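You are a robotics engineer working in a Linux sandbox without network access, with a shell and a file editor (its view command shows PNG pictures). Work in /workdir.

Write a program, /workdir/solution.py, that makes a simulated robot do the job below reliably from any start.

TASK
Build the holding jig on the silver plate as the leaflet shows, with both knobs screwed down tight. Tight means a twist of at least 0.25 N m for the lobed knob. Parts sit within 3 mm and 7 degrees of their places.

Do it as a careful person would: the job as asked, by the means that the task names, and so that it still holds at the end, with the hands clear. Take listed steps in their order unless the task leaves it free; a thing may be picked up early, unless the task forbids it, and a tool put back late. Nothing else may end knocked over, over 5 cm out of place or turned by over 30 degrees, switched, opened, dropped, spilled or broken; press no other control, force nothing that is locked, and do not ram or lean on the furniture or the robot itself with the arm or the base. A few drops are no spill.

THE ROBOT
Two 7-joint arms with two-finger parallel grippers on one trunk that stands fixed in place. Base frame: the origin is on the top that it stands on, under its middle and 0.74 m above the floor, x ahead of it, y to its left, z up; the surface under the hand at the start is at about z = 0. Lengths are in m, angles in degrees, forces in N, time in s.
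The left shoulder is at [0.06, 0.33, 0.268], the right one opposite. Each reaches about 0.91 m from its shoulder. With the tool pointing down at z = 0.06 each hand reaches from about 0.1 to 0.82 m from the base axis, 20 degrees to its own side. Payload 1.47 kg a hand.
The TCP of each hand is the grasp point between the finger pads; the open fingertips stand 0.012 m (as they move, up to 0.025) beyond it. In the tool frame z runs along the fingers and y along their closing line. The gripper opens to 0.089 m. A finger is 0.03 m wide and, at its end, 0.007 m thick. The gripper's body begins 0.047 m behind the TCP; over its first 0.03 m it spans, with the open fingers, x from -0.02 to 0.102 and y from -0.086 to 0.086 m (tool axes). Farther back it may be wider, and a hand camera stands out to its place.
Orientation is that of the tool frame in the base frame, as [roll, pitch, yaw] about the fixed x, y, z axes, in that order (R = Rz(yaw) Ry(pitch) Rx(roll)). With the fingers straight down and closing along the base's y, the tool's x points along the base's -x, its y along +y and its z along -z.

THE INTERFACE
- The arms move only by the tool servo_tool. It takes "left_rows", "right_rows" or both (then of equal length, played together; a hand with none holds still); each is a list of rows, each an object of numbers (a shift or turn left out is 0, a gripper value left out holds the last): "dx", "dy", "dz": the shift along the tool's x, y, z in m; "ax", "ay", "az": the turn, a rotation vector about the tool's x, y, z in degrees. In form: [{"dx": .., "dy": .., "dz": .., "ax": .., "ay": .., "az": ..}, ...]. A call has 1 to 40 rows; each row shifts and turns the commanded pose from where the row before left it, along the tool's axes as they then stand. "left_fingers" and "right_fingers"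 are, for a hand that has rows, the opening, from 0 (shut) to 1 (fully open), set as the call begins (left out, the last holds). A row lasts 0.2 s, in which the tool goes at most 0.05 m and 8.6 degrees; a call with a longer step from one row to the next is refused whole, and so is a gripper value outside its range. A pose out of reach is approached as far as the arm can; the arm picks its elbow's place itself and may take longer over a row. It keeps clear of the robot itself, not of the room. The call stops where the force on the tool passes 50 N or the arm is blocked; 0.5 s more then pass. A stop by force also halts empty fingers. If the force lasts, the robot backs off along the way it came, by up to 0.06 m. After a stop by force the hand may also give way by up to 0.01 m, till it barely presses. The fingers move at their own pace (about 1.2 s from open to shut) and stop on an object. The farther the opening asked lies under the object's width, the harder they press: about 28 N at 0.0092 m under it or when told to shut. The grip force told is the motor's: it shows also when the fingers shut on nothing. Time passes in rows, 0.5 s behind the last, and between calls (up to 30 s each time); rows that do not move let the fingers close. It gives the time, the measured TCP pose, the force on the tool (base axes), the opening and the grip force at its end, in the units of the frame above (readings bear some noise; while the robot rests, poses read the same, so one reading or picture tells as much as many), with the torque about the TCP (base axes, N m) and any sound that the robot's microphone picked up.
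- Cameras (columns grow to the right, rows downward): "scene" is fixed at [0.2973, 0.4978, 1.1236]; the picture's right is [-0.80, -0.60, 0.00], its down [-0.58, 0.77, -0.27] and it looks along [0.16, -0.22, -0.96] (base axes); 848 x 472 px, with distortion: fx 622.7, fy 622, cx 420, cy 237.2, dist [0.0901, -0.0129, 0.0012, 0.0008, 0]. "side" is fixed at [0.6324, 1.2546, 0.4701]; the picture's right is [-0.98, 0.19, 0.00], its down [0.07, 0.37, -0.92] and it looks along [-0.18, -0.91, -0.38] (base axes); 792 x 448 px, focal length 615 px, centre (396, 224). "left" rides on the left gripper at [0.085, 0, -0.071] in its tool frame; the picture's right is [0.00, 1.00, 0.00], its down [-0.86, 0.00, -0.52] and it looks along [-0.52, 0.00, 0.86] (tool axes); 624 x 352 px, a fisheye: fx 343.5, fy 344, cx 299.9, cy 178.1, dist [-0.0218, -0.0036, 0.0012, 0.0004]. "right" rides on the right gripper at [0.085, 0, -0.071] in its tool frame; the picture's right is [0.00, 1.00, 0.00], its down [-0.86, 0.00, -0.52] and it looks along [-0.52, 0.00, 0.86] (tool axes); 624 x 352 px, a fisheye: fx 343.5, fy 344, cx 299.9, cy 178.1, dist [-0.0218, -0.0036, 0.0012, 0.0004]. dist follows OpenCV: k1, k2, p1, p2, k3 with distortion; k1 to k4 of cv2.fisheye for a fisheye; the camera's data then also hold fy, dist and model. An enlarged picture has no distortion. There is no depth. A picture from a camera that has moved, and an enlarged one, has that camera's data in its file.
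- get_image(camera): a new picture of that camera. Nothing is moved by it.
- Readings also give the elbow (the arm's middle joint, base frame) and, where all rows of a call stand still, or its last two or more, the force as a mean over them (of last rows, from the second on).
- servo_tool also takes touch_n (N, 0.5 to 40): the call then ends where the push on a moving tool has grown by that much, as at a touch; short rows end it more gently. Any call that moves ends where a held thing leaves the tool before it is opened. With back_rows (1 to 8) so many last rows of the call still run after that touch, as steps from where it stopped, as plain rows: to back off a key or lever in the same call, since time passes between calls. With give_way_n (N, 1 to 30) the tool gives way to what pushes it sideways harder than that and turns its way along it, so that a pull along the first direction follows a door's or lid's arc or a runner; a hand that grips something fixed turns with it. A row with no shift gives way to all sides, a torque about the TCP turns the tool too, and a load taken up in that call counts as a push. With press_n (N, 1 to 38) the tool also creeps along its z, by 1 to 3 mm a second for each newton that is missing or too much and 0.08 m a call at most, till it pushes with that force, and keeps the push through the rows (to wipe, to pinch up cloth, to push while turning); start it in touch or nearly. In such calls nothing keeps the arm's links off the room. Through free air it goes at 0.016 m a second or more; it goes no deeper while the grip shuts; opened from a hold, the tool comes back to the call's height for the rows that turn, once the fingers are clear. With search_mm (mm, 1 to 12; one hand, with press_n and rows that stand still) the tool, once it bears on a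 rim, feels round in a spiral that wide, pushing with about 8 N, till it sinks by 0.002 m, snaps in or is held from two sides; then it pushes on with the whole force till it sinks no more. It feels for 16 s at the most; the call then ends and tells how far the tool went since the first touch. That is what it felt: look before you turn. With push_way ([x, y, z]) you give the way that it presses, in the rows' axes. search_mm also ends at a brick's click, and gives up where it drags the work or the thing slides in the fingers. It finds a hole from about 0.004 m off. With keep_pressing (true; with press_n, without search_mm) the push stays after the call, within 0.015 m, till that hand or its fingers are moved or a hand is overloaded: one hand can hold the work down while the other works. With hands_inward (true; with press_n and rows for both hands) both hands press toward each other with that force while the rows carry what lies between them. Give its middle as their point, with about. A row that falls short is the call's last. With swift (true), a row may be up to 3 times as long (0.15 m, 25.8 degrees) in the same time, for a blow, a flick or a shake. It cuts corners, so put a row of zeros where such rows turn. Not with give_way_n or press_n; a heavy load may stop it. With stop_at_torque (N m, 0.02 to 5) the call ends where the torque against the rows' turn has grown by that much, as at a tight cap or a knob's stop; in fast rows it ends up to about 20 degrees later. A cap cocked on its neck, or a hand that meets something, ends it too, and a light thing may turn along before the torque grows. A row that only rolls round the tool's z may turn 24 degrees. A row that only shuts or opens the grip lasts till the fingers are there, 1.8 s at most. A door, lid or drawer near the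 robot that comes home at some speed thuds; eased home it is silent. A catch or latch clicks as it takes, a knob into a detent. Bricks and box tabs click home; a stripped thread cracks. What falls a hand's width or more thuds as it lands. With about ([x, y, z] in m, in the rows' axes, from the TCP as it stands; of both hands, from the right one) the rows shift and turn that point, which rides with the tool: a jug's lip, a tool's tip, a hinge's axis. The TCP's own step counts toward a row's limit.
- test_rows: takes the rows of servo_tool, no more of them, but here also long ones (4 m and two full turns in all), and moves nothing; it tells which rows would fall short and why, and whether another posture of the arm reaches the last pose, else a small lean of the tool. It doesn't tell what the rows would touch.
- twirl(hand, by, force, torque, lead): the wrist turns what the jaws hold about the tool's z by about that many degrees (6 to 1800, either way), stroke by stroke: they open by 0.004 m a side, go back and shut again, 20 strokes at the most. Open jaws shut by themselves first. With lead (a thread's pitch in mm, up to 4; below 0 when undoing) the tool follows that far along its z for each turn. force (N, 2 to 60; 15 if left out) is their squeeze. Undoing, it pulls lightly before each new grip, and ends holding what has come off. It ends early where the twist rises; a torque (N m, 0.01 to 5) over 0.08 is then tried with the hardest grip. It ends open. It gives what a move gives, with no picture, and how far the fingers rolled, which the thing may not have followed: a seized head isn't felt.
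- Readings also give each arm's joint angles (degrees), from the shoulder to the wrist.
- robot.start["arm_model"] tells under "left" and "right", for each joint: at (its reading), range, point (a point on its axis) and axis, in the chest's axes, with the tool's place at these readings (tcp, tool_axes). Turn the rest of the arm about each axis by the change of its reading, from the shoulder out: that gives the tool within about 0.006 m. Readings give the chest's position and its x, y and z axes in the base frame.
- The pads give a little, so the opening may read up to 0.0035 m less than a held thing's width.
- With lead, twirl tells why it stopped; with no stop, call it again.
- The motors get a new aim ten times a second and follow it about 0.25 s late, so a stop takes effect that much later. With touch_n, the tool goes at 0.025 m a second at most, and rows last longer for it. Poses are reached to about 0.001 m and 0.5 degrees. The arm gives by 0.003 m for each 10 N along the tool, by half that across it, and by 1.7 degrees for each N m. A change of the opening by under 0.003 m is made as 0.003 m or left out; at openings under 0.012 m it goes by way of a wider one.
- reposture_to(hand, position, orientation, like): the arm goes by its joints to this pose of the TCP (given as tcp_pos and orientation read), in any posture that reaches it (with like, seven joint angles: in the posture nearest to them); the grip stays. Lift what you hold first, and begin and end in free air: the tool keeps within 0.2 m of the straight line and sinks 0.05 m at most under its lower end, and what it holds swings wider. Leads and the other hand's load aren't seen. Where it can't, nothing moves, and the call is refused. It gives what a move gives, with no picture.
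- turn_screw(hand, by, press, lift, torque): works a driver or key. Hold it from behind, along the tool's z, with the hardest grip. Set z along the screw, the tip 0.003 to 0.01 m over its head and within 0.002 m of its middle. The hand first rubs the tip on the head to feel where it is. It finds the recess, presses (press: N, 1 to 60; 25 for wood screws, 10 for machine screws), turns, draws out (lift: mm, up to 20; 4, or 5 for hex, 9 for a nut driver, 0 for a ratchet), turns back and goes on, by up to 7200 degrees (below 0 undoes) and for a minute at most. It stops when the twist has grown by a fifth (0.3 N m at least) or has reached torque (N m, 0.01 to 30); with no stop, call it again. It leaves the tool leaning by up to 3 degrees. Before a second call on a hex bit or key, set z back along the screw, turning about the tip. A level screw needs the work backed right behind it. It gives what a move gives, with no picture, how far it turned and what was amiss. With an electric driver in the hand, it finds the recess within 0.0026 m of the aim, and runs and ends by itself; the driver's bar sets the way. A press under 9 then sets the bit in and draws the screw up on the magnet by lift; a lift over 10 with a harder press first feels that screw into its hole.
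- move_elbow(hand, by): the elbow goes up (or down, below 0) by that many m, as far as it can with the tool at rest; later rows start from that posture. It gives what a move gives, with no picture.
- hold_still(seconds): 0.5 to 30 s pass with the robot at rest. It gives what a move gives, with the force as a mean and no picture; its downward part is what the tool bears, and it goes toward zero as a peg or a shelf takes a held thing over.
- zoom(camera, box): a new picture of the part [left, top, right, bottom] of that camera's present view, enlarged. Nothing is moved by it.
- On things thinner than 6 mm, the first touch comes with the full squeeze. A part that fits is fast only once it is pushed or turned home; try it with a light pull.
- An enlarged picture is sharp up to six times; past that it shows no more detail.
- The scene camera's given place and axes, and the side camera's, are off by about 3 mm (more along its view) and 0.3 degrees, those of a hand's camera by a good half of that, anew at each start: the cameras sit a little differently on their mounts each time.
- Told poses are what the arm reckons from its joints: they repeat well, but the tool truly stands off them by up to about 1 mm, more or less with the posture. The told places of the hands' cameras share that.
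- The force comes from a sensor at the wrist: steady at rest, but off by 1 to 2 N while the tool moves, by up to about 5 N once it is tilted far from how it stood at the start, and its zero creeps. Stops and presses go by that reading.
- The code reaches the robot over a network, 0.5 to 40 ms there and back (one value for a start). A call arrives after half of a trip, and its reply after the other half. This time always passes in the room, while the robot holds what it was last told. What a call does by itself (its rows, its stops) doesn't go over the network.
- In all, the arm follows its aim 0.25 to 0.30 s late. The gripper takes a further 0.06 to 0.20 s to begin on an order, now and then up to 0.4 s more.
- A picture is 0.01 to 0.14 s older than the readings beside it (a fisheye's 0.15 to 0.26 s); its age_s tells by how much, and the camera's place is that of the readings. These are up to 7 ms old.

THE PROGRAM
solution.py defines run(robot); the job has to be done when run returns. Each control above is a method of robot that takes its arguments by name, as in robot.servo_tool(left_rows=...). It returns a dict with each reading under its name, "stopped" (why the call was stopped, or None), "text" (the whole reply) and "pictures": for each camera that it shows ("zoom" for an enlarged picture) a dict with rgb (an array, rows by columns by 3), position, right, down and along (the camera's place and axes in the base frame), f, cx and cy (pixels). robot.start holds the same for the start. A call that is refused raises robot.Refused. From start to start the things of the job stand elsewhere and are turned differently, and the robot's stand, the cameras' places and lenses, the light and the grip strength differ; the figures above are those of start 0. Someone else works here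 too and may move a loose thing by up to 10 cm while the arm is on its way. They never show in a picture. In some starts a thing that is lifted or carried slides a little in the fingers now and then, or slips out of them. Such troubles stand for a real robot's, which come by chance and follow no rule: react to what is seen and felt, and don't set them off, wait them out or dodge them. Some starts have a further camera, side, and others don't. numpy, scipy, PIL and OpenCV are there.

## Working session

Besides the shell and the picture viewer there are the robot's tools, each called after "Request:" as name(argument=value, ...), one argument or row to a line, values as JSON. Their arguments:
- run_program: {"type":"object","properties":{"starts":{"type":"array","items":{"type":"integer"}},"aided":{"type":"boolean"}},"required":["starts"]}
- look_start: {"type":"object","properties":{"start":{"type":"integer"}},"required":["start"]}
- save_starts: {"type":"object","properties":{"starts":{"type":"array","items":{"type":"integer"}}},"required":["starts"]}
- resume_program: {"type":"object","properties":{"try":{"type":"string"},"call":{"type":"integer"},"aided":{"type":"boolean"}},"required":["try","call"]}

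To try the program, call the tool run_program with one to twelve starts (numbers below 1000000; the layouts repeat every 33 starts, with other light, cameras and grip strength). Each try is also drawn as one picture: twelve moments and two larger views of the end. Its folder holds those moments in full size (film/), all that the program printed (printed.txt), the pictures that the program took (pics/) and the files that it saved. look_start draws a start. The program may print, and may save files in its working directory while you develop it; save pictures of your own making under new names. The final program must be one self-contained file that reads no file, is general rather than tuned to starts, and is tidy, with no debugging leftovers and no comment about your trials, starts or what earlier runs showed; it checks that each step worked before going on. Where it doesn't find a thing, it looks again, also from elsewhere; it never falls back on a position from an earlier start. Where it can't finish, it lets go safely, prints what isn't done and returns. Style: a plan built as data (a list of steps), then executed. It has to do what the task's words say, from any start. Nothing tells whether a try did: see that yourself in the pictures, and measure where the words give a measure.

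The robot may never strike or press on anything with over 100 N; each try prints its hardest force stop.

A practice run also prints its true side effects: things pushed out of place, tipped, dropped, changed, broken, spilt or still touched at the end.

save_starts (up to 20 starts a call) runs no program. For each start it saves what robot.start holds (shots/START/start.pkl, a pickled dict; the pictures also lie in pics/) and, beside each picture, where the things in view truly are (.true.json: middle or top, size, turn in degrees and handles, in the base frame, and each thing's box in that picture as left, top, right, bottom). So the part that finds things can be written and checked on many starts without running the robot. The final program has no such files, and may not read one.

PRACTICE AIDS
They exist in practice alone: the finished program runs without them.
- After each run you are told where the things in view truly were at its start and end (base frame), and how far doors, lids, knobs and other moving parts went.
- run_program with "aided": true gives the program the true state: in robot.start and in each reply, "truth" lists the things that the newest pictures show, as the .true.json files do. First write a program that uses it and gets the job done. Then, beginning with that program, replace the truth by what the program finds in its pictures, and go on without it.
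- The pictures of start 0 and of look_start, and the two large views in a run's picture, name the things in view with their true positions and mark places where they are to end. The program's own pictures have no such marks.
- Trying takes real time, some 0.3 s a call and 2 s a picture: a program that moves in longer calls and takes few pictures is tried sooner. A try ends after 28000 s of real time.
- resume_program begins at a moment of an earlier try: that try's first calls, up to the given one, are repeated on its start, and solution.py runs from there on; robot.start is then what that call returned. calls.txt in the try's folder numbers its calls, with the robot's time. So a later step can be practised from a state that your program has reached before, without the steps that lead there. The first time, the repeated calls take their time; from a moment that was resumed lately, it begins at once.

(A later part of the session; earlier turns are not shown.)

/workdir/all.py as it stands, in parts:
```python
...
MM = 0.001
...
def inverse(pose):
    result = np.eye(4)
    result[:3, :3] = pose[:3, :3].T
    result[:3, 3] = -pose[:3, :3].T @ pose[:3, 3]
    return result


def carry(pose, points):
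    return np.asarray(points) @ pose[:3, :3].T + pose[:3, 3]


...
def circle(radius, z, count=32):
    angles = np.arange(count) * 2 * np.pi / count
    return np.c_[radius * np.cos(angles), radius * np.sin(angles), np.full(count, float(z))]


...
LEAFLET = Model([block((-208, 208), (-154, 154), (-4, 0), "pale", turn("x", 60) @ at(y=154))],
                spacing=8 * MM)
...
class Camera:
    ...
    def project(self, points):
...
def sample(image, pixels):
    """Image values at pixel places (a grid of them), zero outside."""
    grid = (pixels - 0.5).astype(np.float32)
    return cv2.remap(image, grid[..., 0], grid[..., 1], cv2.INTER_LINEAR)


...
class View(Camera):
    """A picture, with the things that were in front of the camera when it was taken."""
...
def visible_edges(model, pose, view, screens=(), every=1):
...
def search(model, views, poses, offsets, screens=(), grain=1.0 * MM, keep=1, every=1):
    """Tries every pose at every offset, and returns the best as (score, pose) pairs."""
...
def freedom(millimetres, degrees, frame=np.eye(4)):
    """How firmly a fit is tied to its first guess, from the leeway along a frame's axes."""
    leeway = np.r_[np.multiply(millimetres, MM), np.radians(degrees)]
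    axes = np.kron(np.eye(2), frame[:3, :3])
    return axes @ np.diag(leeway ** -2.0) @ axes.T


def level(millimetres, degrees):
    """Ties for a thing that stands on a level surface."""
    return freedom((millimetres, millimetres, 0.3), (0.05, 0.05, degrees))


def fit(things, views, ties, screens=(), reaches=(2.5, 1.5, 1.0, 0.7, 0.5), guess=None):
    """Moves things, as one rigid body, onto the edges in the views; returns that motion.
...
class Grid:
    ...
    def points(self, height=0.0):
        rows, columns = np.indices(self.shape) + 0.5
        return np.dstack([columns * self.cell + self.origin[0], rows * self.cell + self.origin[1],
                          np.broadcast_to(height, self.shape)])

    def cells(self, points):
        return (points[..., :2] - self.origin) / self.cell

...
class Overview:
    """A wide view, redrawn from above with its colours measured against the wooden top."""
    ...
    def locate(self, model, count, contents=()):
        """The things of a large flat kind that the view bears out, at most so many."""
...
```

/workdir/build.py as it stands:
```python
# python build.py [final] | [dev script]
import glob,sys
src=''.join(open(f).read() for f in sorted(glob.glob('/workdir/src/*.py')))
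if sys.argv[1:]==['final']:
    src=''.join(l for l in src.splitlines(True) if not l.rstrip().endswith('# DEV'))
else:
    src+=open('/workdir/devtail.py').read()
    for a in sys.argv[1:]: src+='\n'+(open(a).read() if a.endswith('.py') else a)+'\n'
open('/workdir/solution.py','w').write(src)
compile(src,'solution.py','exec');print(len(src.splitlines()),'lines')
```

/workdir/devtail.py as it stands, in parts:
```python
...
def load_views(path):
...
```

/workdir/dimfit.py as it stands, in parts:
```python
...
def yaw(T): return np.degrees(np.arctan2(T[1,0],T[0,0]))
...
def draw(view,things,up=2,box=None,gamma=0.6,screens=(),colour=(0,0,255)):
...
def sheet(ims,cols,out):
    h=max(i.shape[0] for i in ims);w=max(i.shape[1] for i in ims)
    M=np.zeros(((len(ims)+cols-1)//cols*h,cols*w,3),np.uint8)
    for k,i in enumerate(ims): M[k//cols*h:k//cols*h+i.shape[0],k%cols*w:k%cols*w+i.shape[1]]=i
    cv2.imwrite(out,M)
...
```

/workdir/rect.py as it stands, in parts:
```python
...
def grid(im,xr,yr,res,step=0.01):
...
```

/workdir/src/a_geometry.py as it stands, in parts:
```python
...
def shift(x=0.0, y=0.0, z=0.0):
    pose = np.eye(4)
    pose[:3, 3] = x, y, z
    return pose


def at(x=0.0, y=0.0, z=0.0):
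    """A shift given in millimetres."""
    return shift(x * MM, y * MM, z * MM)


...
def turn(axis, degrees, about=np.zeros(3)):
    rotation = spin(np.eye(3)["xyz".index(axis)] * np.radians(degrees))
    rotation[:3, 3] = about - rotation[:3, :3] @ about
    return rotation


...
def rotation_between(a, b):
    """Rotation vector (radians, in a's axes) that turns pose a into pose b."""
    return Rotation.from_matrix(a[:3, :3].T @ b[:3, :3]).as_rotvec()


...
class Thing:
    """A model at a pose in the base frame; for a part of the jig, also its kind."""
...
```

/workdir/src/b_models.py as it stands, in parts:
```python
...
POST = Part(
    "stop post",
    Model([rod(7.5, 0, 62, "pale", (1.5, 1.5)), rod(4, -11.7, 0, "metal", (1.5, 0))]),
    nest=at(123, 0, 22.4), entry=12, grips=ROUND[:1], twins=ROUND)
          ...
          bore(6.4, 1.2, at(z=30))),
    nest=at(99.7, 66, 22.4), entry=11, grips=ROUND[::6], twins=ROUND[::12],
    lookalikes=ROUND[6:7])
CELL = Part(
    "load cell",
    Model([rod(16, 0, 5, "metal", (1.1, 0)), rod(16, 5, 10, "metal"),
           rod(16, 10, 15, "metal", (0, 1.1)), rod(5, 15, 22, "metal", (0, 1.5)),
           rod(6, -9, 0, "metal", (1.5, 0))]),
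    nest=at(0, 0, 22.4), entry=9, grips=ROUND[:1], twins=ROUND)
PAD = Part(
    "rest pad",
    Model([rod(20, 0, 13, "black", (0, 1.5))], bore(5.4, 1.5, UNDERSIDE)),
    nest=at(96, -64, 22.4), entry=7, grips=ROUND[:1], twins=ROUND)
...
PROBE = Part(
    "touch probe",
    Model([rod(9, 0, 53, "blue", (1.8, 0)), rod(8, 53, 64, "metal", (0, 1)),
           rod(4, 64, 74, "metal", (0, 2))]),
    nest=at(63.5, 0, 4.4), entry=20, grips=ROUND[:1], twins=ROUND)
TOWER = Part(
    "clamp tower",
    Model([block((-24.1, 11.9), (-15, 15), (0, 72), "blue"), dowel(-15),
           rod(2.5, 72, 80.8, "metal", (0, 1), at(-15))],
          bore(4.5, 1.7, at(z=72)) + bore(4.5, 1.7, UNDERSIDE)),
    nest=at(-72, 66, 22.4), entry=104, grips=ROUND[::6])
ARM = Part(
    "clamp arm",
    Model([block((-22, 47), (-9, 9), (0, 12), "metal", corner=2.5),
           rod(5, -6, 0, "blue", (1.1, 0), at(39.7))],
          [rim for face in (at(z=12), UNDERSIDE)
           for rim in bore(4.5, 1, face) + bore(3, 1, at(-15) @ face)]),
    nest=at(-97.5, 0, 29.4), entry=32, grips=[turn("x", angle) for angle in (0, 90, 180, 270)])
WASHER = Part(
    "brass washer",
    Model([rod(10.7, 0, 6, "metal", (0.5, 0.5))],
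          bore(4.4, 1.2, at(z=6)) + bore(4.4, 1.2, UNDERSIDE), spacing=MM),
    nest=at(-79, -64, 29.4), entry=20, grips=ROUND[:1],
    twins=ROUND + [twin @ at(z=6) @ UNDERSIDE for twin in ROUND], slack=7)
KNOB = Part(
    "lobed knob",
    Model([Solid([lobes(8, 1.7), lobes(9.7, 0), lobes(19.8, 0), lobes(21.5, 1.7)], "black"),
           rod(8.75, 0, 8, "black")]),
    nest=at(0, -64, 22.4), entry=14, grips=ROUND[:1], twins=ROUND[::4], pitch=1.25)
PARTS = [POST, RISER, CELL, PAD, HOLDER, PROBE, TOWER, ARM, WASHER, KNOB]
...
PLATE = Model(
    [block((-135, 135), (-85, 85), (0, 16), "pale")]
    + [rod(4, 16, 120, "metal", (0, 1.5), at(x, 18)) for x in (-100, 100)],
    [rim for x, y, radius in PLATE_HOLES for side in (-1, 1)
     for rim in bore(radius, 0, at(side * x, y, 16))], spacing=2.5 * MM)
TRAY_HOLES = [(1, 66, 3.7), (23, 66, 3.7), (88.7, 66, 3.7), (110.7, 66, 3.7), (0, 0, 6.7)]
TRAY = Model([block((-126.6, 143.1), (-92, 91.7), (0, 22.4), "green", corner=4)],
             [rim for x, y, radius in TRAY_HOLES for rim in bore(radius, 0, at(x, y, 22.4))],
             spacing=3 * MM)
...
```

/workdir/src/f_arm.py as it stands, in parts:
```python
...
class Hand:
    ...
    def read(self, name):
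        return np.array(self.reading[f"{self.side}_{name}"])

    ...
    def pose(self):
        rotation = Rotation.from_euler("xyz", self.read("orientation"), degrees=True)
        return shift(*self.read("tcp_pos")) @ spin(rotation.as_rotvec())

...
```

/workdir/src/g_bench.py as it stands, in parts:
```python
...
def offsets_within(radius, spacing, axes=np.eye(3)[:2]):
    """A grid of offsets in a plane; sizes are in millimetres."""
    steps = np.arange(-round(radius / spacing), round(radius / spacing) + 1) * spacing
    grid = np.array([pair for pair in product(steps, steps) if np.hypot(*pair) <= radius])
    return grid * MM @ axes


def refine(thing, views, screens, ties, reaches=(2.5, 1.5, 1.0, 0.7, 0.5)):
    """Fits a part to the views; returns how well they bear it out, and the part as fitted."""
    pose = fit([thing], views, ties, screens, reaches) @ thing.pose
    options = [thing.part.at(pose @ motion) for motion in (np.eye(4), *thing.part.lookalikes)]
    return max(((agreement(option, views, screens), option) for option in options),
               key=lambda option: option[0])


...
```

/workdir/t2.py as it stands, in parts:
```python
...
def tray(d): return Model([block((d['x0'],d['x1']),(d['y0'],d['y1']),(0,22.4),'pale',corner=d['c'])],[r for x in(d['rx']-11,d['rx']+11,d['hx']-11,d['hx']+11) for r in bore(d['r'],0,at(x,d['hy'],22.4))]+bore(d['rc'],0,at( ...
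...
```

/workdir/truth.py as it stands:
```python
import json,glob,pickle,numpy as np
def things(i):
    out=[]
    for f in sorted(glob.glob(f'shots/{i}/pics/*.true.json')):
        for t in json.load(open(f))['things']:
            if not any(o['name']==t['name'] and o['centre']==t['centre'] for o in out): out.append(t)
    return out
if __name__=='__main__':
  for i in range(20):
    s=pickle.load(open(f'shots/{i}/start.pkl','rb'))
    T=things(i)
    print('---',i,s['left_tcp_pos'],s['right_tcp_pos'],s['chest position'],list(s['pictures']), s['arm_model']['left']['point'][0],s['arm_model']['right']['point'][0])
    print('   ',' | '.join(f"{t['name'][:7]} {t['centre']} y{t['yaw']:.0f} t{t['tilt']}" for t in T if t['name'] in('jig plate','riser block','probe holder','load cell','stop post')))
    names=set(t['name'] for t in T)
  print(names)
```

View /workdir/v/a.png

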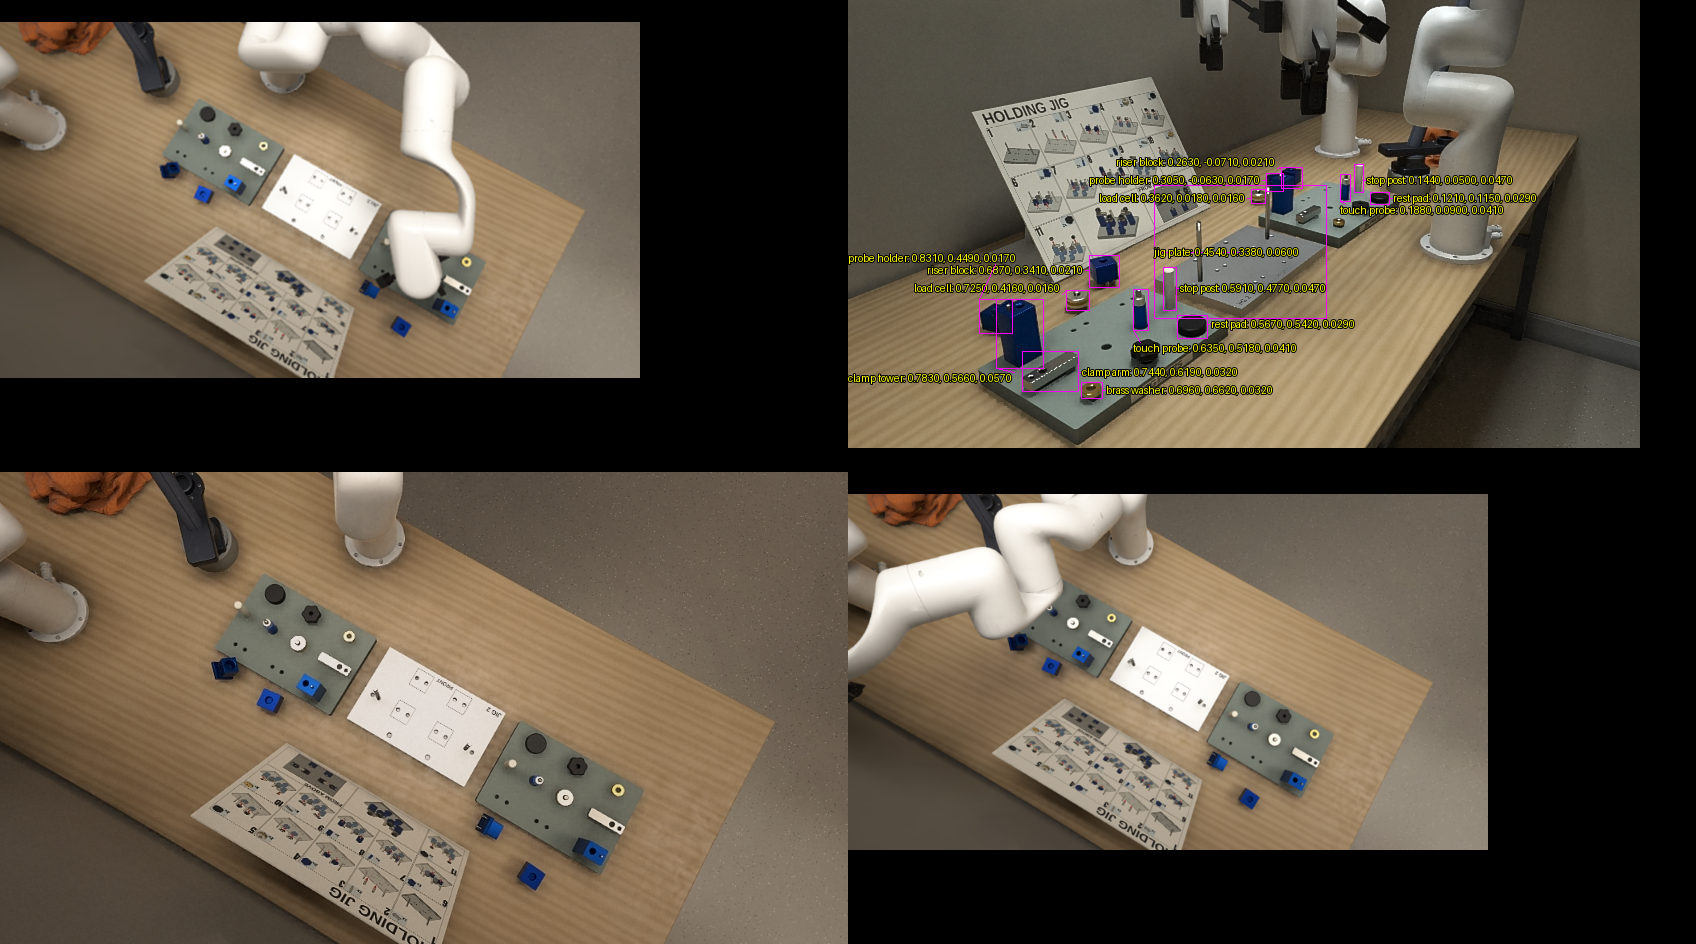

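```bash
cd /workdir && cat > dv.py <<'EOF'
# dev prelude: loads the dev build and helpers
import subprocess,glob,json,time,sys,pickle
subprocess.run([sys.executable,'/workdir/build.py'],stdout=subprocess.DEVNULL) if 0 else None
_src=''.join(open(f).read() for f in sorted(glob.glob('/workdir/src/*.py')))+open('/workdir/devtail.py').read()
open('/workdir/all.py','w').write(_src);exec(compile(_src,'/workdir/all.py','exec'))
np.set_printoptions(suppress=True,linewidth=170,precision=2)
exec('def yaw'+open('/workdir/dimfit.py').read().split('def yaw')[1])
def picture(path):
    d=json.load(open(path+'.json'));d['rgb']=cv2.imread(path+'.png')[...,::-1].copy();return d
def scene_of(run,k=1): return picture(sorted(glob.glob(run+'/pics/*_scene.png'))[k][:-4])
EOF
cat > t.py <<'EOF'
exec(open('dv.py').read())
_ST['quiet']=True
ims=[]
for run in sorted(glob.glob('runs/008*')):
    v=View(scene_of(run));o=Overview(v);L=o.locate(LEAFLET,1)[0]
    P=o.grid.points()[o.bench>0];loc=carry(inverse(L.pose),P)/MM
    mid=np.abs(loc[:,0])<500
    print(run,L.pose[:2,3],round(yaw(L.pose),1),'bench y',loc[mid,1].min().round(),loc[mid,1].max().round(),'diag',((P[:,0]-P[:,1])/2**.5).max().round(3),((P[:,0]-P[:,1])/2**.5).min().round(3),((P[:,0]+P[:,1])/2**.5).max().round(3))
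    im=sample(v.rgb,v.project(o.grid.points())).astype(np.uint8)[...,::-1].copy();im[o.bench==0]//=2
    for l in open(run+'/log.txt'):
        if 'site' in l:
            c=o.grid.cells(np.array(l.split('(')[1].strip(')\n').split(),float)*MM);cv2.circle(im,tuple(c.astype(int).tolist()),8,(0,0,255),1)
    ims.append(im[::-1])
sheet(ims,4,'v/a.png')
EOF
python t.py
```

```text
runs/008_start33 [0.61 0.18] -135.0 bench y -556.0 239.0 diag 0.542 -0.253 1.155
runs/008_start34 [0.58 0.21] -134.9 bench y -522.0 279.0 diag 0.542 -0.259 1.153
runs/008_start35 [0.52 0.12] -134.0 bench y -546.0 270.0 diag 0.544 -0.253 1.153
runs/008_start36 [0.57 0.15] -138.5 bench y -515.0 239.0 diag 0.539 -0.259 1.161
runs/008_start37 [0.6  0.16] -135.1 bench y -577.0 224.0 diag 0.536 -0.264 1.102
runs/008_start38 [0.6  0.18] -137.3 bench y -581.0 263.0 diag 0.539 -0.27 1.155
runs/008_start40 [0.64 0.23] -141.3 bench y -602.0 313.0 diag 0.544 -0.256 1.206
runs/008_start44 [0.69 0.27] -136.5 bench y -562.0 232.0 diag 0.536 -0.264 1.158
runs/008_start46 [0.6  0.19] -135.7 bench y -554.0 262.0 diag 0.544 -0.264 1.147
runs/008_start49 [0.6  0.19] -143.3 bench y -564.0 227.0 diag 0.544 -0.25 1.167
runs/008_start51 [0.55 0.14] -127.1 bench y -630.0 321.0 diag 0.539 -0.267 1.164
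runs/008_start52 [0.61 0.22] -137.4 bench y -534.0 257.0 diag 0.544 -0.262 1.164
```

View /workdir/v/a.png

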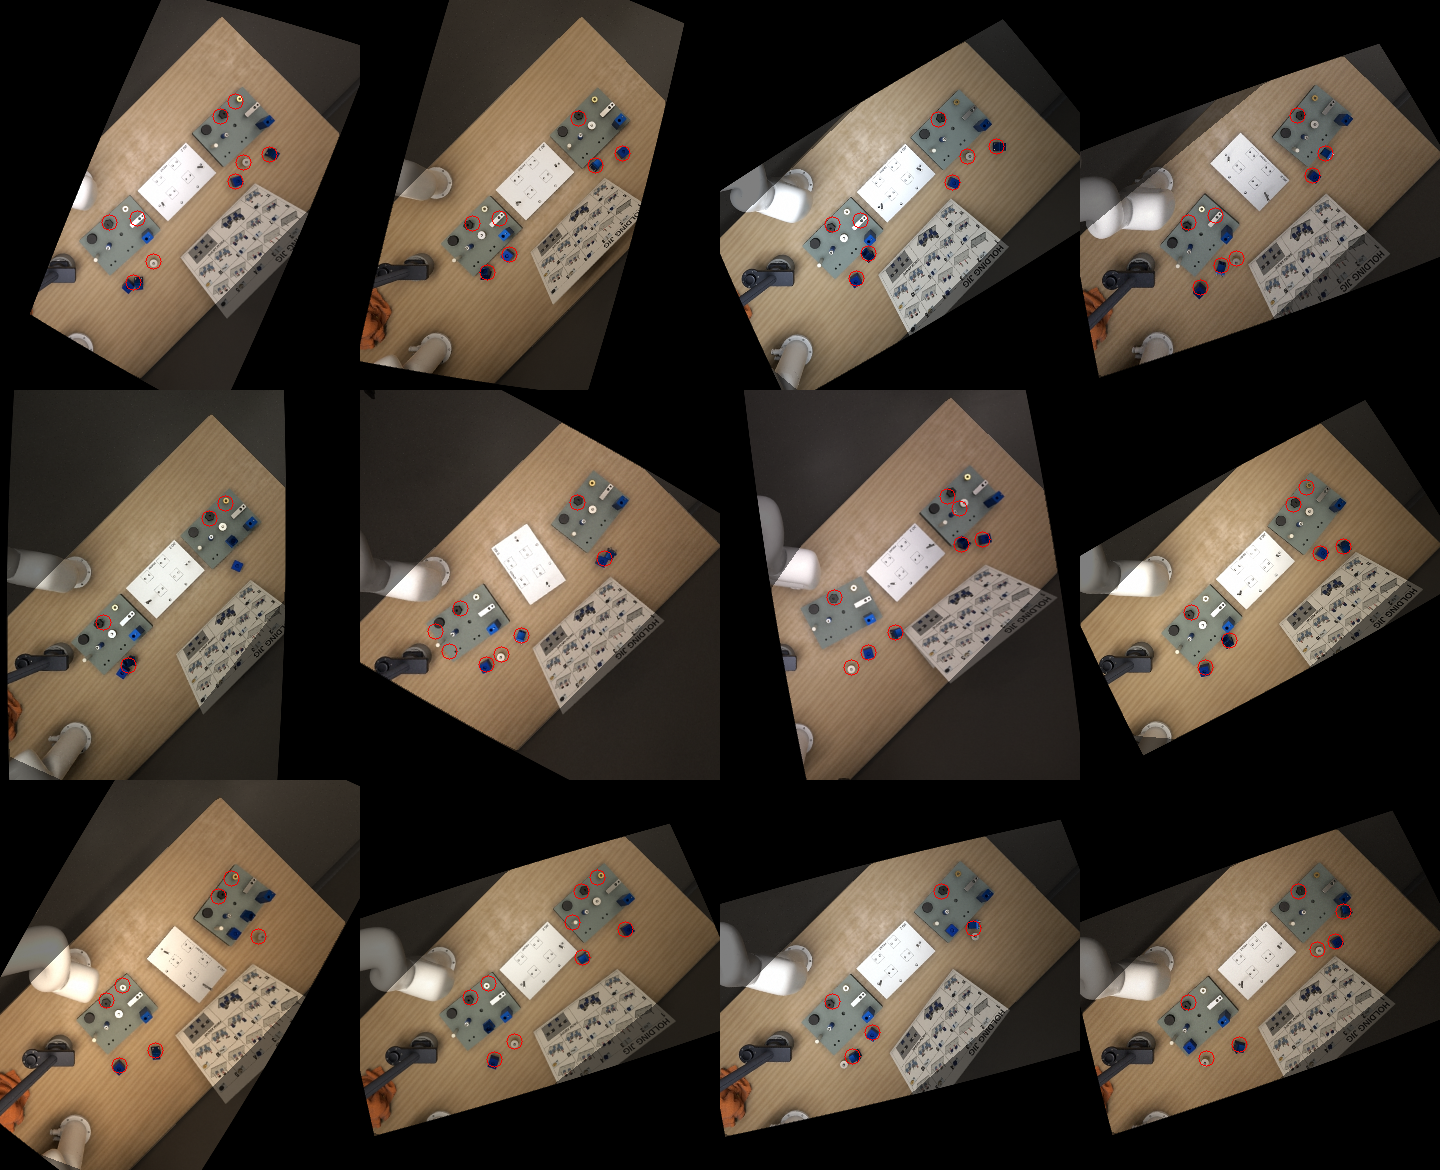

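```bash
cd /workdir && cat > t.py <<'EOF'
exec(open('dv.py').read())
ims=[]
for run in ['runs/008_start34','runs/008_start49']:
    V=load_views(run)
    for v in V[4:6]:
        trays=[t for t in V[-1].things if t.model is TRAY];tray=min(trays,key=lambda t:np.linalg.norm(v.project(t.centre)-312))
        for p in (KNOB,WASHER,ARM,CELL,POST):
            ims.append(draw(v,[p.at(tray.pose@p.nest)],300,screens=[tray],gamma=.7))
sheet(ims,5,'v/a.png')
EOF
python t.py
```

```text
(no output)
```

View /workdir/v/a.png

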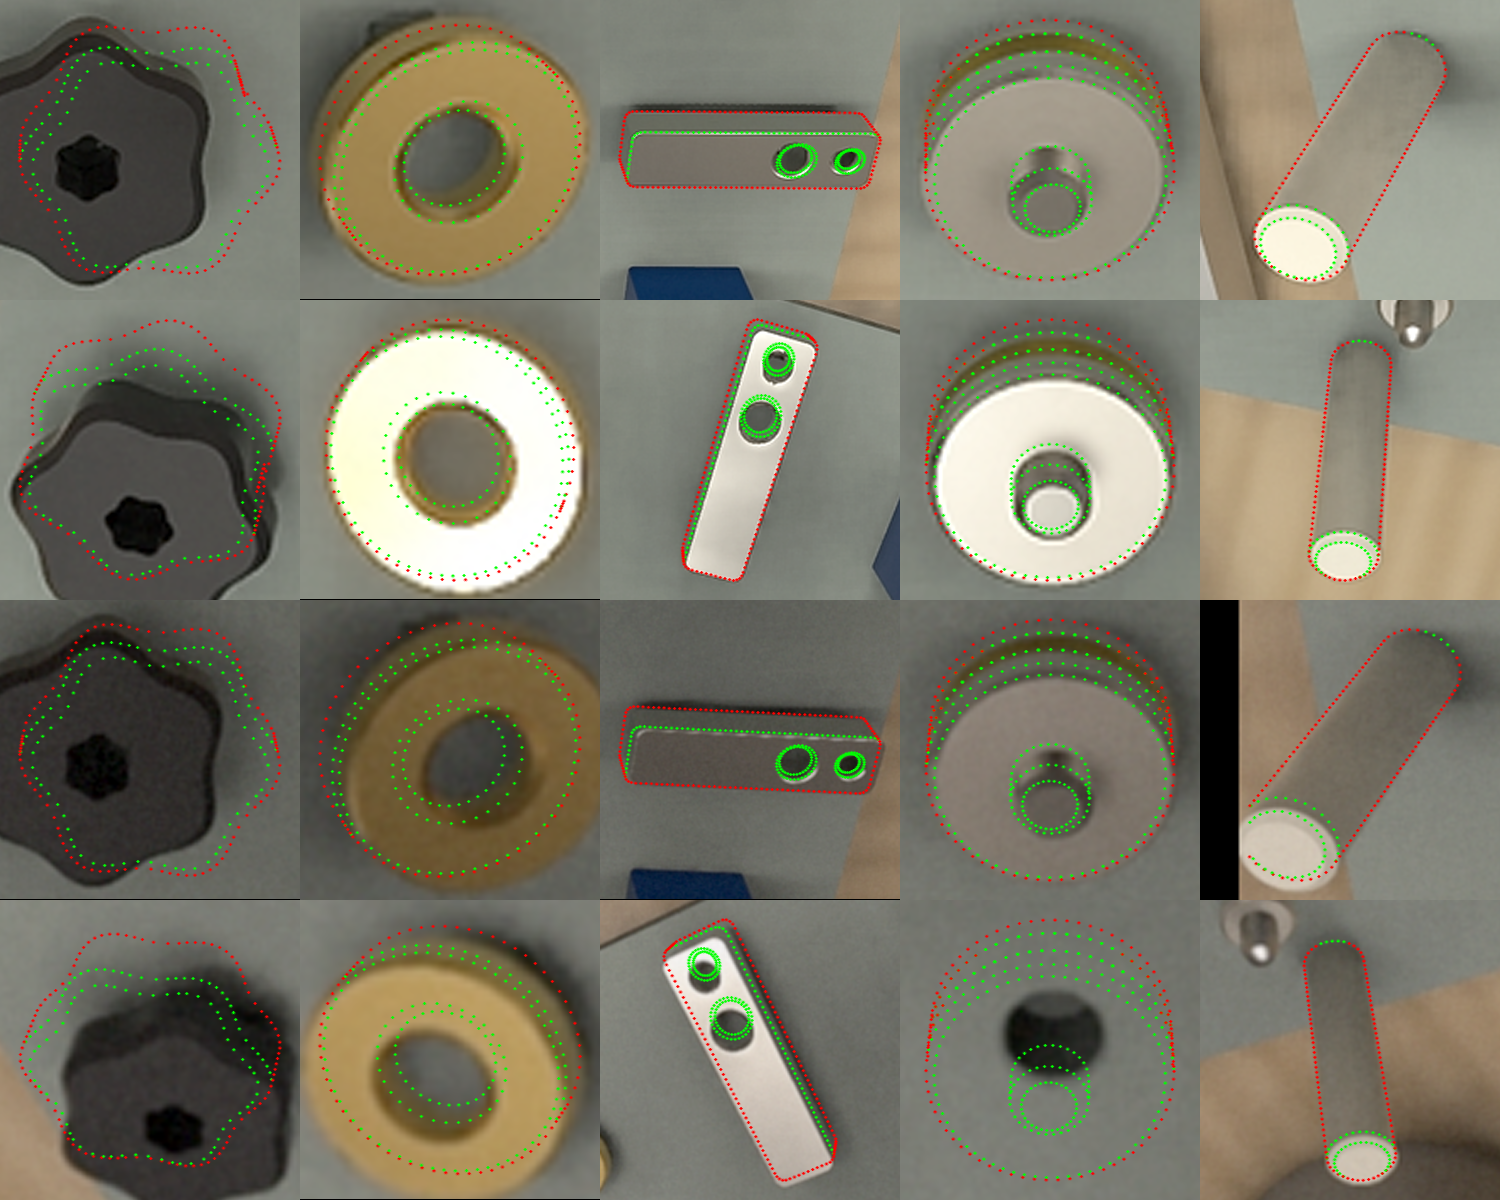

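```bash
cd /workdir && cat > t.py <<'EOF'
exec(open('dv.py').read())
from truth import things
# nest positions from truth
acc={}
for i in range(20):
    T=things(i)
    for post in [t for t in T if t['name']=='stop post']:
        near=[t for t in T if t['name']!='jig plate' and t['tilt']==0 and abs(t['yaw']-post['yaw'])<1.5 and np.linalg.norm(np.subtract(t['centre'],post['centre']))<.27 and t['foot_top_z'][0]>0.003]
        far=[t for t in near if t['name']=='clamp arm']
        if not far: continue
        d=np.subtract(post['centre'],far[0]['centre']);a=np.degrees(np.arctan2(d[1],d[0]))
        F=inverse(shift(*post['centre'][:2])@turn('z',a)@at(-123))
        for t in near: acc.setdefault(t['name'],[]).append(np.r_[carry(F,t['centre'])/MM,np.array(t['size'])/MM,np.array(t['foot_top_z'])/MM])
for k,v in acc.items(): print(k,len(v),np.mean(v,0),np.std(v,0)[:2])
for p in PARTS: print(p.name,carry(p.nest,p.model.centre)/MM,np.ptp(p.model.corners,axis=0)/MM)
V=load_views('runs/008_start34');print([t['name'] for t in V[4].truth],[t for t in V[4].truth if 'knob' in t['name']])
EOF
python t.py
```

```text
rest pad 20 [ 95.95 -64.01  29.    40.    40.    13.    22.    35.  ] [0.44 0.35]
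touch probe 20 [62.99  0.   41.   18.   18.   74.    4.   79.  ] [0.42 0.37]
stop post 20 [123.   0.  47.  15.  15.  74.  11.  84.] [0. 0.]
clamp tower 20 [-78.02  66.03  57.    36.    30.    92.    11.   103.  ] [0.39 0.42]
clamp arm 20 [-85.39  -0.    32.    69.    18.    18.    23.    41.  ] [0.45 0.  ]
brass washer 20 [-79.9  -64.13  32.    21.    21.     6.    29.    35.  ] [0.37 0.34]
load cell 11 [ 0.06 -0.11 29.   32.   32.   31.   13.   44.  ] [0.37 0.33]
probe holder 7 [11.7  64.84 37.   36.   38.   53.   11.   64.  ] [0.34 0.26]
riser block 3 [99.69 63.95 32.   36.   36.   41.   11.   52.  ] [0.43 0.22]
stop post [123.     0.    47.55] [15.  15.  73.7]
riser block [99.7 66.  31.9] [36. 36. 41.]
load cell [ 0.   0.  28.9] [32. 32. 31.]
rest pad [ 96.  -64.   28.9] [40. 40. 13.]
probe holder [12.   64.9  37.65] [36.   38.   52.51]
touch probe [63.5  0.  41.4] [18. 18. 74.]
clamp tower [-78.1  66.   57.3] [36.  30.  91.8]
clamp arm [-85.    0.   32.4] [69. 18. 18.]
brass washer [-79.  -64.   32.4] [21.4 21.4  6. ]
lobed knob [  0.   -64.    33.15] [37.2  33.64 21.5 ]
['jig plate', 'riser block', 'load cell', 'rest pad', 'probe holder', 'touch probe', 'stop post', 'clamp tower', 'clamp arm', 'brass washer', 'riser block', 'load cell', 'rest pad', 'probe holder', 'touch probe', 'stop post'] []
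```

```bash
cd /workdir && cat > t.py <<'EOF'
exec(open('dv.py').read())
N={'probe':at(63,0,4.4),'pad':PAD.nest,'post':POST.nest,'tower':TOWER.nest,'washer':at(-80,-64,29.4),'arm':at(-98,0,29.4),'knob':at(0,-64,22.4)}
K=dict(probe=PROBE,pad=PAD,post=POST,tower=TOWER,washer=WASHER,arm=ARM,knob=KNOB)
res={};obs=[]
for run in sorted(glob.glob('runs/008*')):
    V=load_views(run)
    for v in V[4:6]:
        trays=[t for t in V[-1].things if t.model is TRAY];tray=min(trays,key=lambda t:np.linalg.norm(v.project(t.centre)-312))
        g=[K[k].at(tray.pose@N[k]) for k in('probe','pad','post','tower','washer','arm')]
        T=fit(g,[v],freedom((3,3,3),(.3,.3,1)),[tray],(3,2,1.5,1,1))@tray.pose
        T2=fit([Thing(TRAY,T)],[v],freedom((3,3,3),(.3,.3,1)),g,(3,2,1.5,1,1))@T
        s,p=search(KNOB.model,[v],[T@N['knob']@turn('z',a) for a in range(0,60,5)],offsets_within(16,1))[0]
        s,k=refine(KNOB.at(p),[v],[],level(2,5),(2,1.5,1))
        D=inverse(T)@T2;Kn=inverse(T)@k.pose
        print(run[-2:],'group z',(T[2,3]/MM).round(1),'tray-group',D[:3,3]/MM,round(yaw(D),2),'knob',Kn[:3,3]/MM,round(yaw(Kn)),round(s,2),'eye',(carry(inverse(T),v.eye)/MM).round())
        obs.append((v,T))
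pickle.dump([T for v,T in obs],open('trayposes.pkl','wb'))
EOF
python t.py
```

```text
33 group z -2.4 tray-group [-0.4  -0.17  0.42] 0.08 knob [  8.13 -64.15  22.64] 30 0.77 eye [  19. -156.  312.]
33 group z -3.4 tray-group [-0.41  0.19  0.17] -0.1 knob [  7.88 -63.73  22.48] 30 0.72 eye [-145.  -45.  310.]
34 group z -3.3 tray-group [-0.56 -0.26  0.39] 0.12 knob [  8.12 -64.21  22.69] 30 0.78 eye [  16. -160.  307.]
34 group z -2.4 tray-group [-0.23  0.27  0.06] -0.12 knob [  7.93 -63.71  22.49] 30 0.73 eye [-143.  -43.  308.]
35 group z -1.7 tray-group [-0.39  0.3   0.25] -0.11 knob [  7.75 -63.7   22.54] 29 0.72 eye [-144.  -38.  310.]
35 group z -2.3 tray-group [-0.29  0.02  0.23] 0.13 knob [  8.29 -64.09  22.58] 30 0.7 eye [  15. -156.  311.]
36 group z -2.0 tray-group [-0.42 -0.05  0.36] 0.11 knob [  8.12 -64.27  22.69] 30 0.77 eye [ -10. -155.  303.]
36 group z -1.6 tray-group [-0.39  0.33  0.16] -0.1 knob [  7.78 -63.76  22.45] 30 0.74 eye [-149.  -27.  306.]
37 group z -2.0 tray-group [-0.2   0.27 -0.19] -0.07 knob [  7.91 -63.62  22.43] 30 0.73 eye [-147.   -5.  307.]
37 group z -2.5 tray-group [-0.27 -0.04  0.16] 0.04 knob [  8.03 -64.1   22.62] 30 0.71 eye [ -26. -157.  306.]
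38 group z -1.9 tray-group [-0.35 -0.03  0.22] 0.06 knob [  8.11 -64.16  22.68] 30 0.74 eye [  -8. -164.  309.]
38 group z -2.6 tray-group [-0.24  0.25 -0.16] -0.11 knob [  7.85 -63.72  22.51] 30 0.73 eye [-141.  -29.  312.]
40 group z -2.7 tray-group [-0.16  0.46  0.35] -0.1 knob [  7.79 -63.69  22.72] 30 0.77 eye [-73.   2. 339.]
40 group z -3.1 tray-group [-0.45  0.72  0.71] -0.04 knob [  7.8  -63.67  22.52] 30 0.71 eye [-37. 156. 308.]
44 group z -2.1 tray-group [-0.68  0.19  0.52] -0.09 knob [  7.58 -63.8   22.49] 29 0.72 eye [-146.  -48.  308.]
44 group z -2.7 tray-group [-0.36 -0.07  0.38] 0.11 knob [  8.2  -64.11  22.58] 30 0.68 eye [  -9. -160.  308.]
46 group z -3.4 tray-group [-0.27 -0.1  -0.03] -0.01 knob [  8.1  -64.03  22.63] 30 0.78 eye [  -4. -160.  309.]
46 group z -4.2 tray-group [-0.69  0.78  1.31] -0.0 knob [  7.86 -63.9   22.41] 30 0.7 eye [-98. 107. 308.]
49 group z 1.3 tray-group [-0.4  -0.38 -0.24] -0.1 knob [  8.04 -63.91  22.61] 30 0.74 eye [  10. -151.  307.]
49 group z -1.5 tray-group [-1.75  0.87  1.9 ] -0.03 knob [  7.4  -63.98  22.58] 30 0.73 eye [-146.   67.  306.]
51 group z -3.3 tray-group [-0.63  0.19  0.99] 0.0 knob [  8.21 -64.18  22.51] 30 0.58 eye [-76. -18. 341.]
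51 group z -3.6 tray-group [-1.14  0.03  1.09] 0.11 knob [  7.78 -64.12  22.47] 30 0.69 eye [-155.   -6.  310.]
52 group z -2.6 tray-group [-0.52  0.2   0.34] -0.09 knob [  7.78 -63.78  22.49] 29 0.7 eye [-148.  -52.  308.]
52 group z -2.7 tray-group [-0.22  0.02  0.24] 0.08 knob [  8.25 -64.12  22.61] 30 0.73 eye [   7. -158.  310.]
```

```bash
cd /workdir && grep -h mount runs/008*/log.txt | cut -d' ' -f4-; cat > t.py <<'EOF'
exec(open('dv.py').read())
for run in sorted(glob.glob('runs/008*'))[:6]:
    V=load_views(run);P=[t for t in V[-1].things if t.model is PLATE][0].pose
    out=[]
    for v in V[:4]:
        T=fit([Thing(PLATE,P)],[v],freedom((4,4,4),(.5,.5,1)),reaches=(4,3,2,1.5,1,.7,.5))@P
        out.append(np.r_[T[:3,3]/MM-P[:3,3]/MM,np.degrees(rotation_between(P,T))])
    print(run,*out)
V=load_views('runs/008_start34');P=[t for t in V[-1].things if t.model is PLATE][0].pose
sheet([draw(v,[Thing(PLATE,fit([Thing(PLATE,P)],[v],freedom((4,4,4),(.5,.5,1)),reaches=(4,3,2,1.5,1,.7,.5))@P)],900,(0,0,624,624),1) for v in V[:2]],2,'v/a.png')
EOF
python t.py
```

```text
(0.75 -0.44 -1.44) (-0.09 0.04 0.04) rest 0.27 thing[453.6 338.4 60.0 y-135.0 t0.0]
(0.30 -1.15 2.03) (0.11 0.16 0.05) rest 0.26 thing[453.3 338.6 60.0 y-135.2 t0.0]
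(2.49 0.50 -0.63) (0.03 0.16 -0.02) rest 0.24 thing[453.9 337.4 60.0 y-134.9 t0.0]
(-2.27 -0.20 3.99) (0.25 0.03 0.01) rest 0.46 thing[426.6 374.6 60.0 y135.7 t0.0]
(-1.82 -0.98 2.92) (-0.02 -0.01 0.02) rest 0.24 thing[419.2 302.5 60.0 y-135.1 t0.0]
(0.44 2.00 -0.27) (0.11 -0.08 0.00) rest 0.37 thing[433.4 364.4 60.0 y-55.1 t0.0]
(0.31 -0.83 2.57) (-0.10 -0.13 0.03) rest 0.17 thing[490.2 374.0 60.0 y-134.8 t0.0]
(-0.92 -1.87 0.99) (-0.03 -0.01 0.08) rest 0.29 thing[453.9 337.7 60.0 y-135.2 t0.0]
(-0.46 0.38 0.23) (-0.04 0.15 -0.01) rest 0.30 thing[501.8 330.3 60.0 y139.8 t0.0]
(0.62 3.39 -0.63) (0.14 1.21 0.61) rest 8.79 thing[459.8 341.6 60.0 y-135.8 t0.0]
(0.31 -0.35 2.16) (0.06 0.16 0.02) rest 0.20 thing[454.5 338.5 60.0 y-135.0 t0.0]
(-1.08 -0.42 0.95) (-0.01 -0.04 -0.04) rest 0.21 thing[453.9 338.0 60.0 y-134.9 t0.0]
runs/008_start33 [ 0.68  0.76 -1.38  0.17 -0.13  0.12] [-0.56  0.41 -1.24  0.16  0.18  0.03] [-0.94 -1.1  -1.37 -0.15  0.18 -0.01] [ 0.75 -0.43 -1.64 -0.02 -0.03 -0.  ]
runs/008_start34 [-0.6   1.72  2.24 -0.27  0.09  0.17] [-1.74 -0.6   2.46 -0.24 -0.06  0.05] [ 0.16 -2.13  2.07 -0.03 -0.04  0.02] [1.98 0.59 2.18 0.07 0.17 0.05]
runs/008_start35 [ 2.21  1.99 -0.05  0.04  0.14 -0.03] [-1.81  2.43 -0.41 -0.01 -0.06  0.1 ] [-2.68 -2.15 -0.42  0.07  0.02 -0.14] [ 1.84 -2.54 -0.55  0.13 -0.02 -0.07]
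runs/008_start36 [-2.03 -1.18  4.18 -0.13 -0.29  0.03] [ 0.97 -1.98  4.24  0.27 -0.09 -0.02] [2.39 0.55 4.06 0.19 0.23 0.19] [-1.05  2.42  3.86 -0.24  0.04  0.01]
runs/008_start37 [-1.7  -0.62  2.88  0.05 -0.11  0.1 ] [ 0.55 -2.2   2.92  0.09  0.01  0.06] [ 1.74  0.46  2.77 -0.07  0.16 -0.04] [-0.29  2.15  3.07 -0.03 -0.06 -0.02]
runs/008_start38 [ 1.41 -0.68 -0.04  0.03 -0.06  0.03] [ 0.98  1.35 -0.33  0.1  -0.23 -0.09] [-1.07  0.61 -0.37  0.2  -0.01 -0.11] [-1.35 -1.16 -0.63  0.06  0.06  0.01]
```

View /workdir/v/a.png

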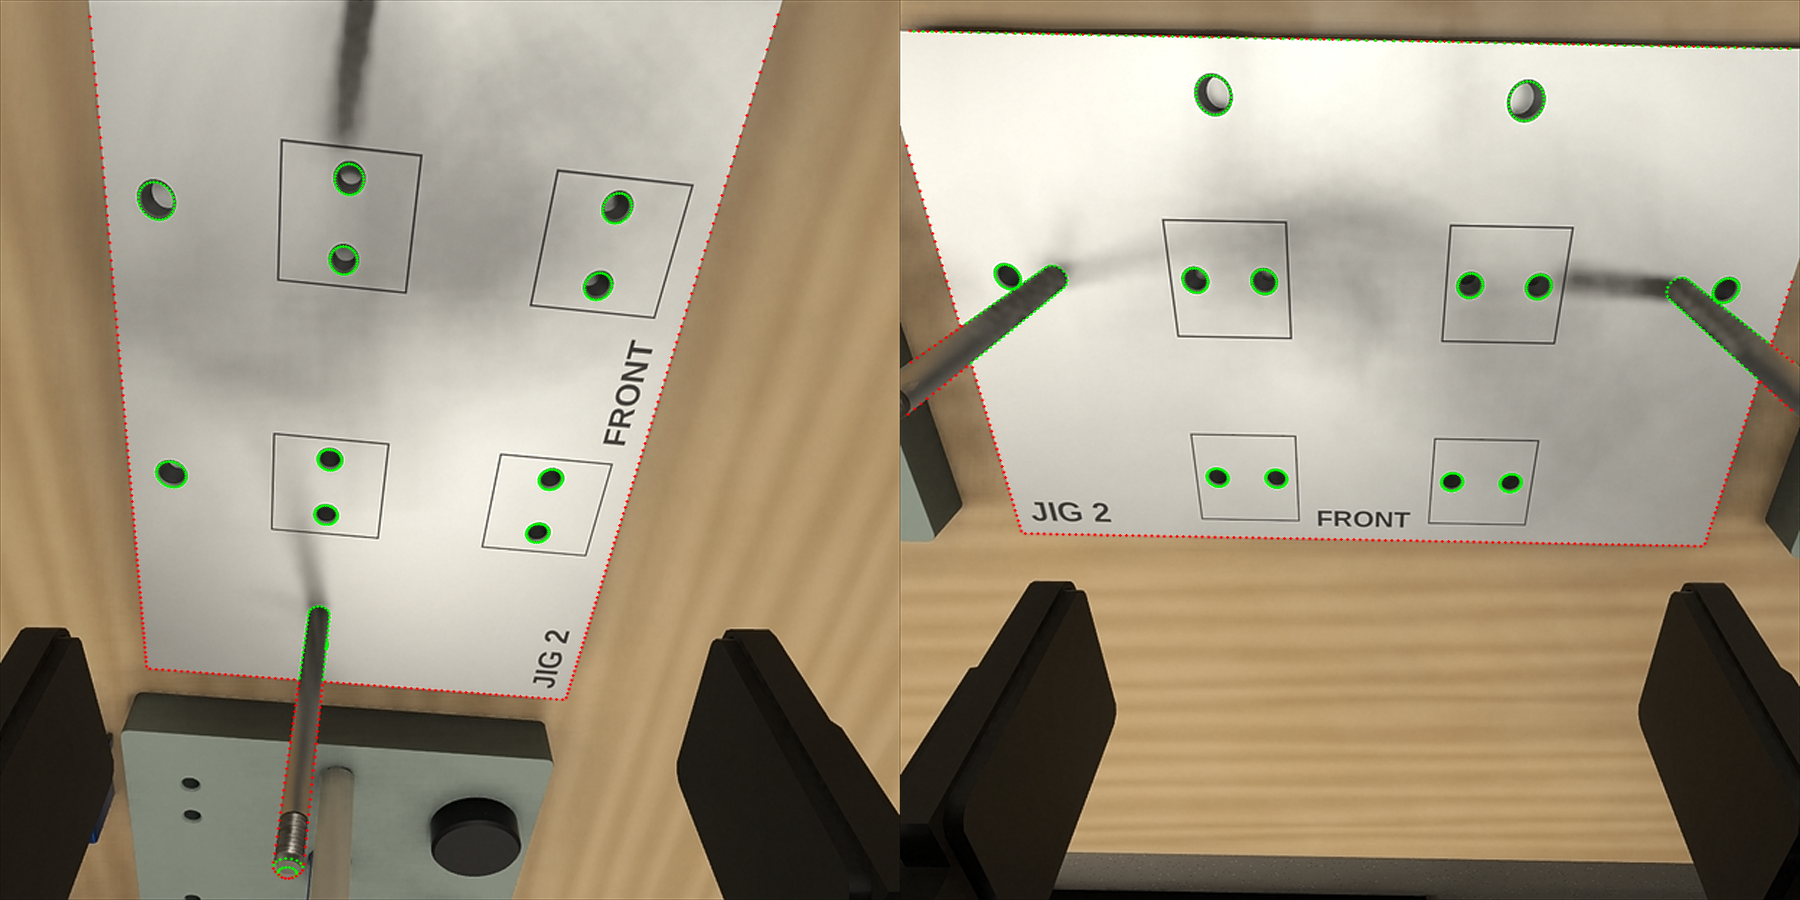

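```bash
cd /workdir && python - <<'EOF'
s=open('src/b_models.py').read()
s=s.replace('nest=at(0, -64, 22.4), entry=14','nest=at(8, -64, 22.4) @ turn("z", 30), entry=14').replace('at(63.5, 0, 4.4)','at(63, 0, 4.4)').replace('at(-79, -64, 29.4)','at(-80, -64, 29.4)').replace('at(-97.5, 0, 29.4)','at(-98, 0, 29.4)').replace('at(99.7, 66, 22.4)','at(100, 64, 22.4)').replace('(88.7, 66, 3.7), (110.7, 66, 3.7)','(89, 64, 3.7), (111, 64, 3.7)')
open('src/b_models.py','w').write(s)
EOF
grep -h calib runs/008_start49/log.txt; cat > t.py <<'EOF'
exec(open('dv.py').read())
TP=pickle.load(open('trayposes.pkl','rb'));k=0
for run in sorted(glob.glob('runs/008*')):
    V=load_views(run);P=[t for t in V[-1].things if t.model is PLATE][0].pose
    out=[]
    for v in V[4:6]:
        T0=TP[k];k+=1
        g=[p.at(T0@p.nest) for p in (PROBE,PAD,POST,TOWER,WASHER,ARM,KNOB)]
        T=fit(g,[v],freedom((3,3,3),(.05,.05,1)),[Thing(TRAY,T0)],(2,1.5,1,1))@T0
        e=visible_edges(PLATE,P,v)
        Q=fit([Thing(PLATE,P)],[v],freedom((4,4,4),(.05,.05,.2)),g,reaches=(4,3,2,1.5,1,.7,.5))@P
        out+=['tray z %.1f tilt %s | plate n=%d %s'%(T[2,3]/MM,T[:2,2]*57.3,len(e.index),(Q-P)[:3,3]/MM)]
    print(run[-2:],*out)
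EOF
python t.py
```

```text
18 #0 calibrate -130 0.61
21 #1 calibrate -45 0.85
24 #2 calibrate 45 0.87
27 #3 calibrate 130 0.76
33 tray z -2.2 tilt [0.18 0.02] | plate n=13 [-0.68  0.28 -0.39] tray z -3.5 tilt [-0.08 -0.18] | plate n=23 [ 0.13  1.02 -0.23]
34 tray z -3.1 tilt [0.14 0.01] | plate n=37 [0.66 0.03 0.11] tray z -2.5 tilt [-0.04 -0.13] | plate n=26 [ 0.31 -0.14  0.14]
35 tray z -1.8 tilt [ 0.01 -0.11] | plate n=16 [-0.11  0.15 -0.07] tray z -2.2 tilt [ 0.18 -0.02] | plate n=38 [-0.35  0.06 -0.12]
36 tray z -1.9 tilt [0.02 0.02] | plate n=0 [0. 0. 0.] tray z -1.7 tilt [ 0.08 -0.04] | plate n=0 [0. 0. 0.]
37 tray z -2.1 tilt [-0.01 -0.1 ] | plate n=0 [0. 0. 0.] tray z -2.3 tilt [0.08 0.01] | plate n=260 [-0.45 -0.11 -0.46]
38 tray z -1.8 tilt [-0.02 -0.03] | plate n=0 [0. 0. 0.] tray z -2.7 tilt [-0.05 -0.12] | plate n=0 [0. 0. 0.]
40 tray z -2.7 tilt [-0.16 -0.35] | plate n=0 [0. 0. 0.] tray z -3.1 tilt [ 0.02 -0.08] | plate n=0 [0. 0. 0.]
44 tray z -2.2 tilt [ 0.02 -0.14] | plate n=35 [-0.16 -0.57  0.11] tray z -2.6 tilt [0.14 0.04] | plate n=22 [-0.08 -0.08  0.07]
46 tray z -3.3 tilt [0.05 0.05] | plate n=0 [0. 0. 0.] tray z -4.2 tilt [0.01 0.  ] | plate n=0 [0. 0. 0.]
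49 tray z 1.3 tilt [0.46 0.02] | plate n=3 [-0.56 -0.08  0.  ] tray z -1.5 tilt [-0.76 -0.44] | plate n=76 [ 3.96 -1.35 -1.68]
51 tray z -3.2 tilt [0.09 0.12] | plate n=24 [ 0.54 -0.09 -0.36] tray z -3.4 tilt [0.14 0.02] | plate n=0 [0. 0. 0.]
52 tray z -2.7 tilt [ 0.15 -0.13] | plate n=14 [-0.83  1.26 -0.66] tray z -2.6 tilt [ 0.18 -0.01] | plate n=1 [-0.72 -0.12  0.  ]
```

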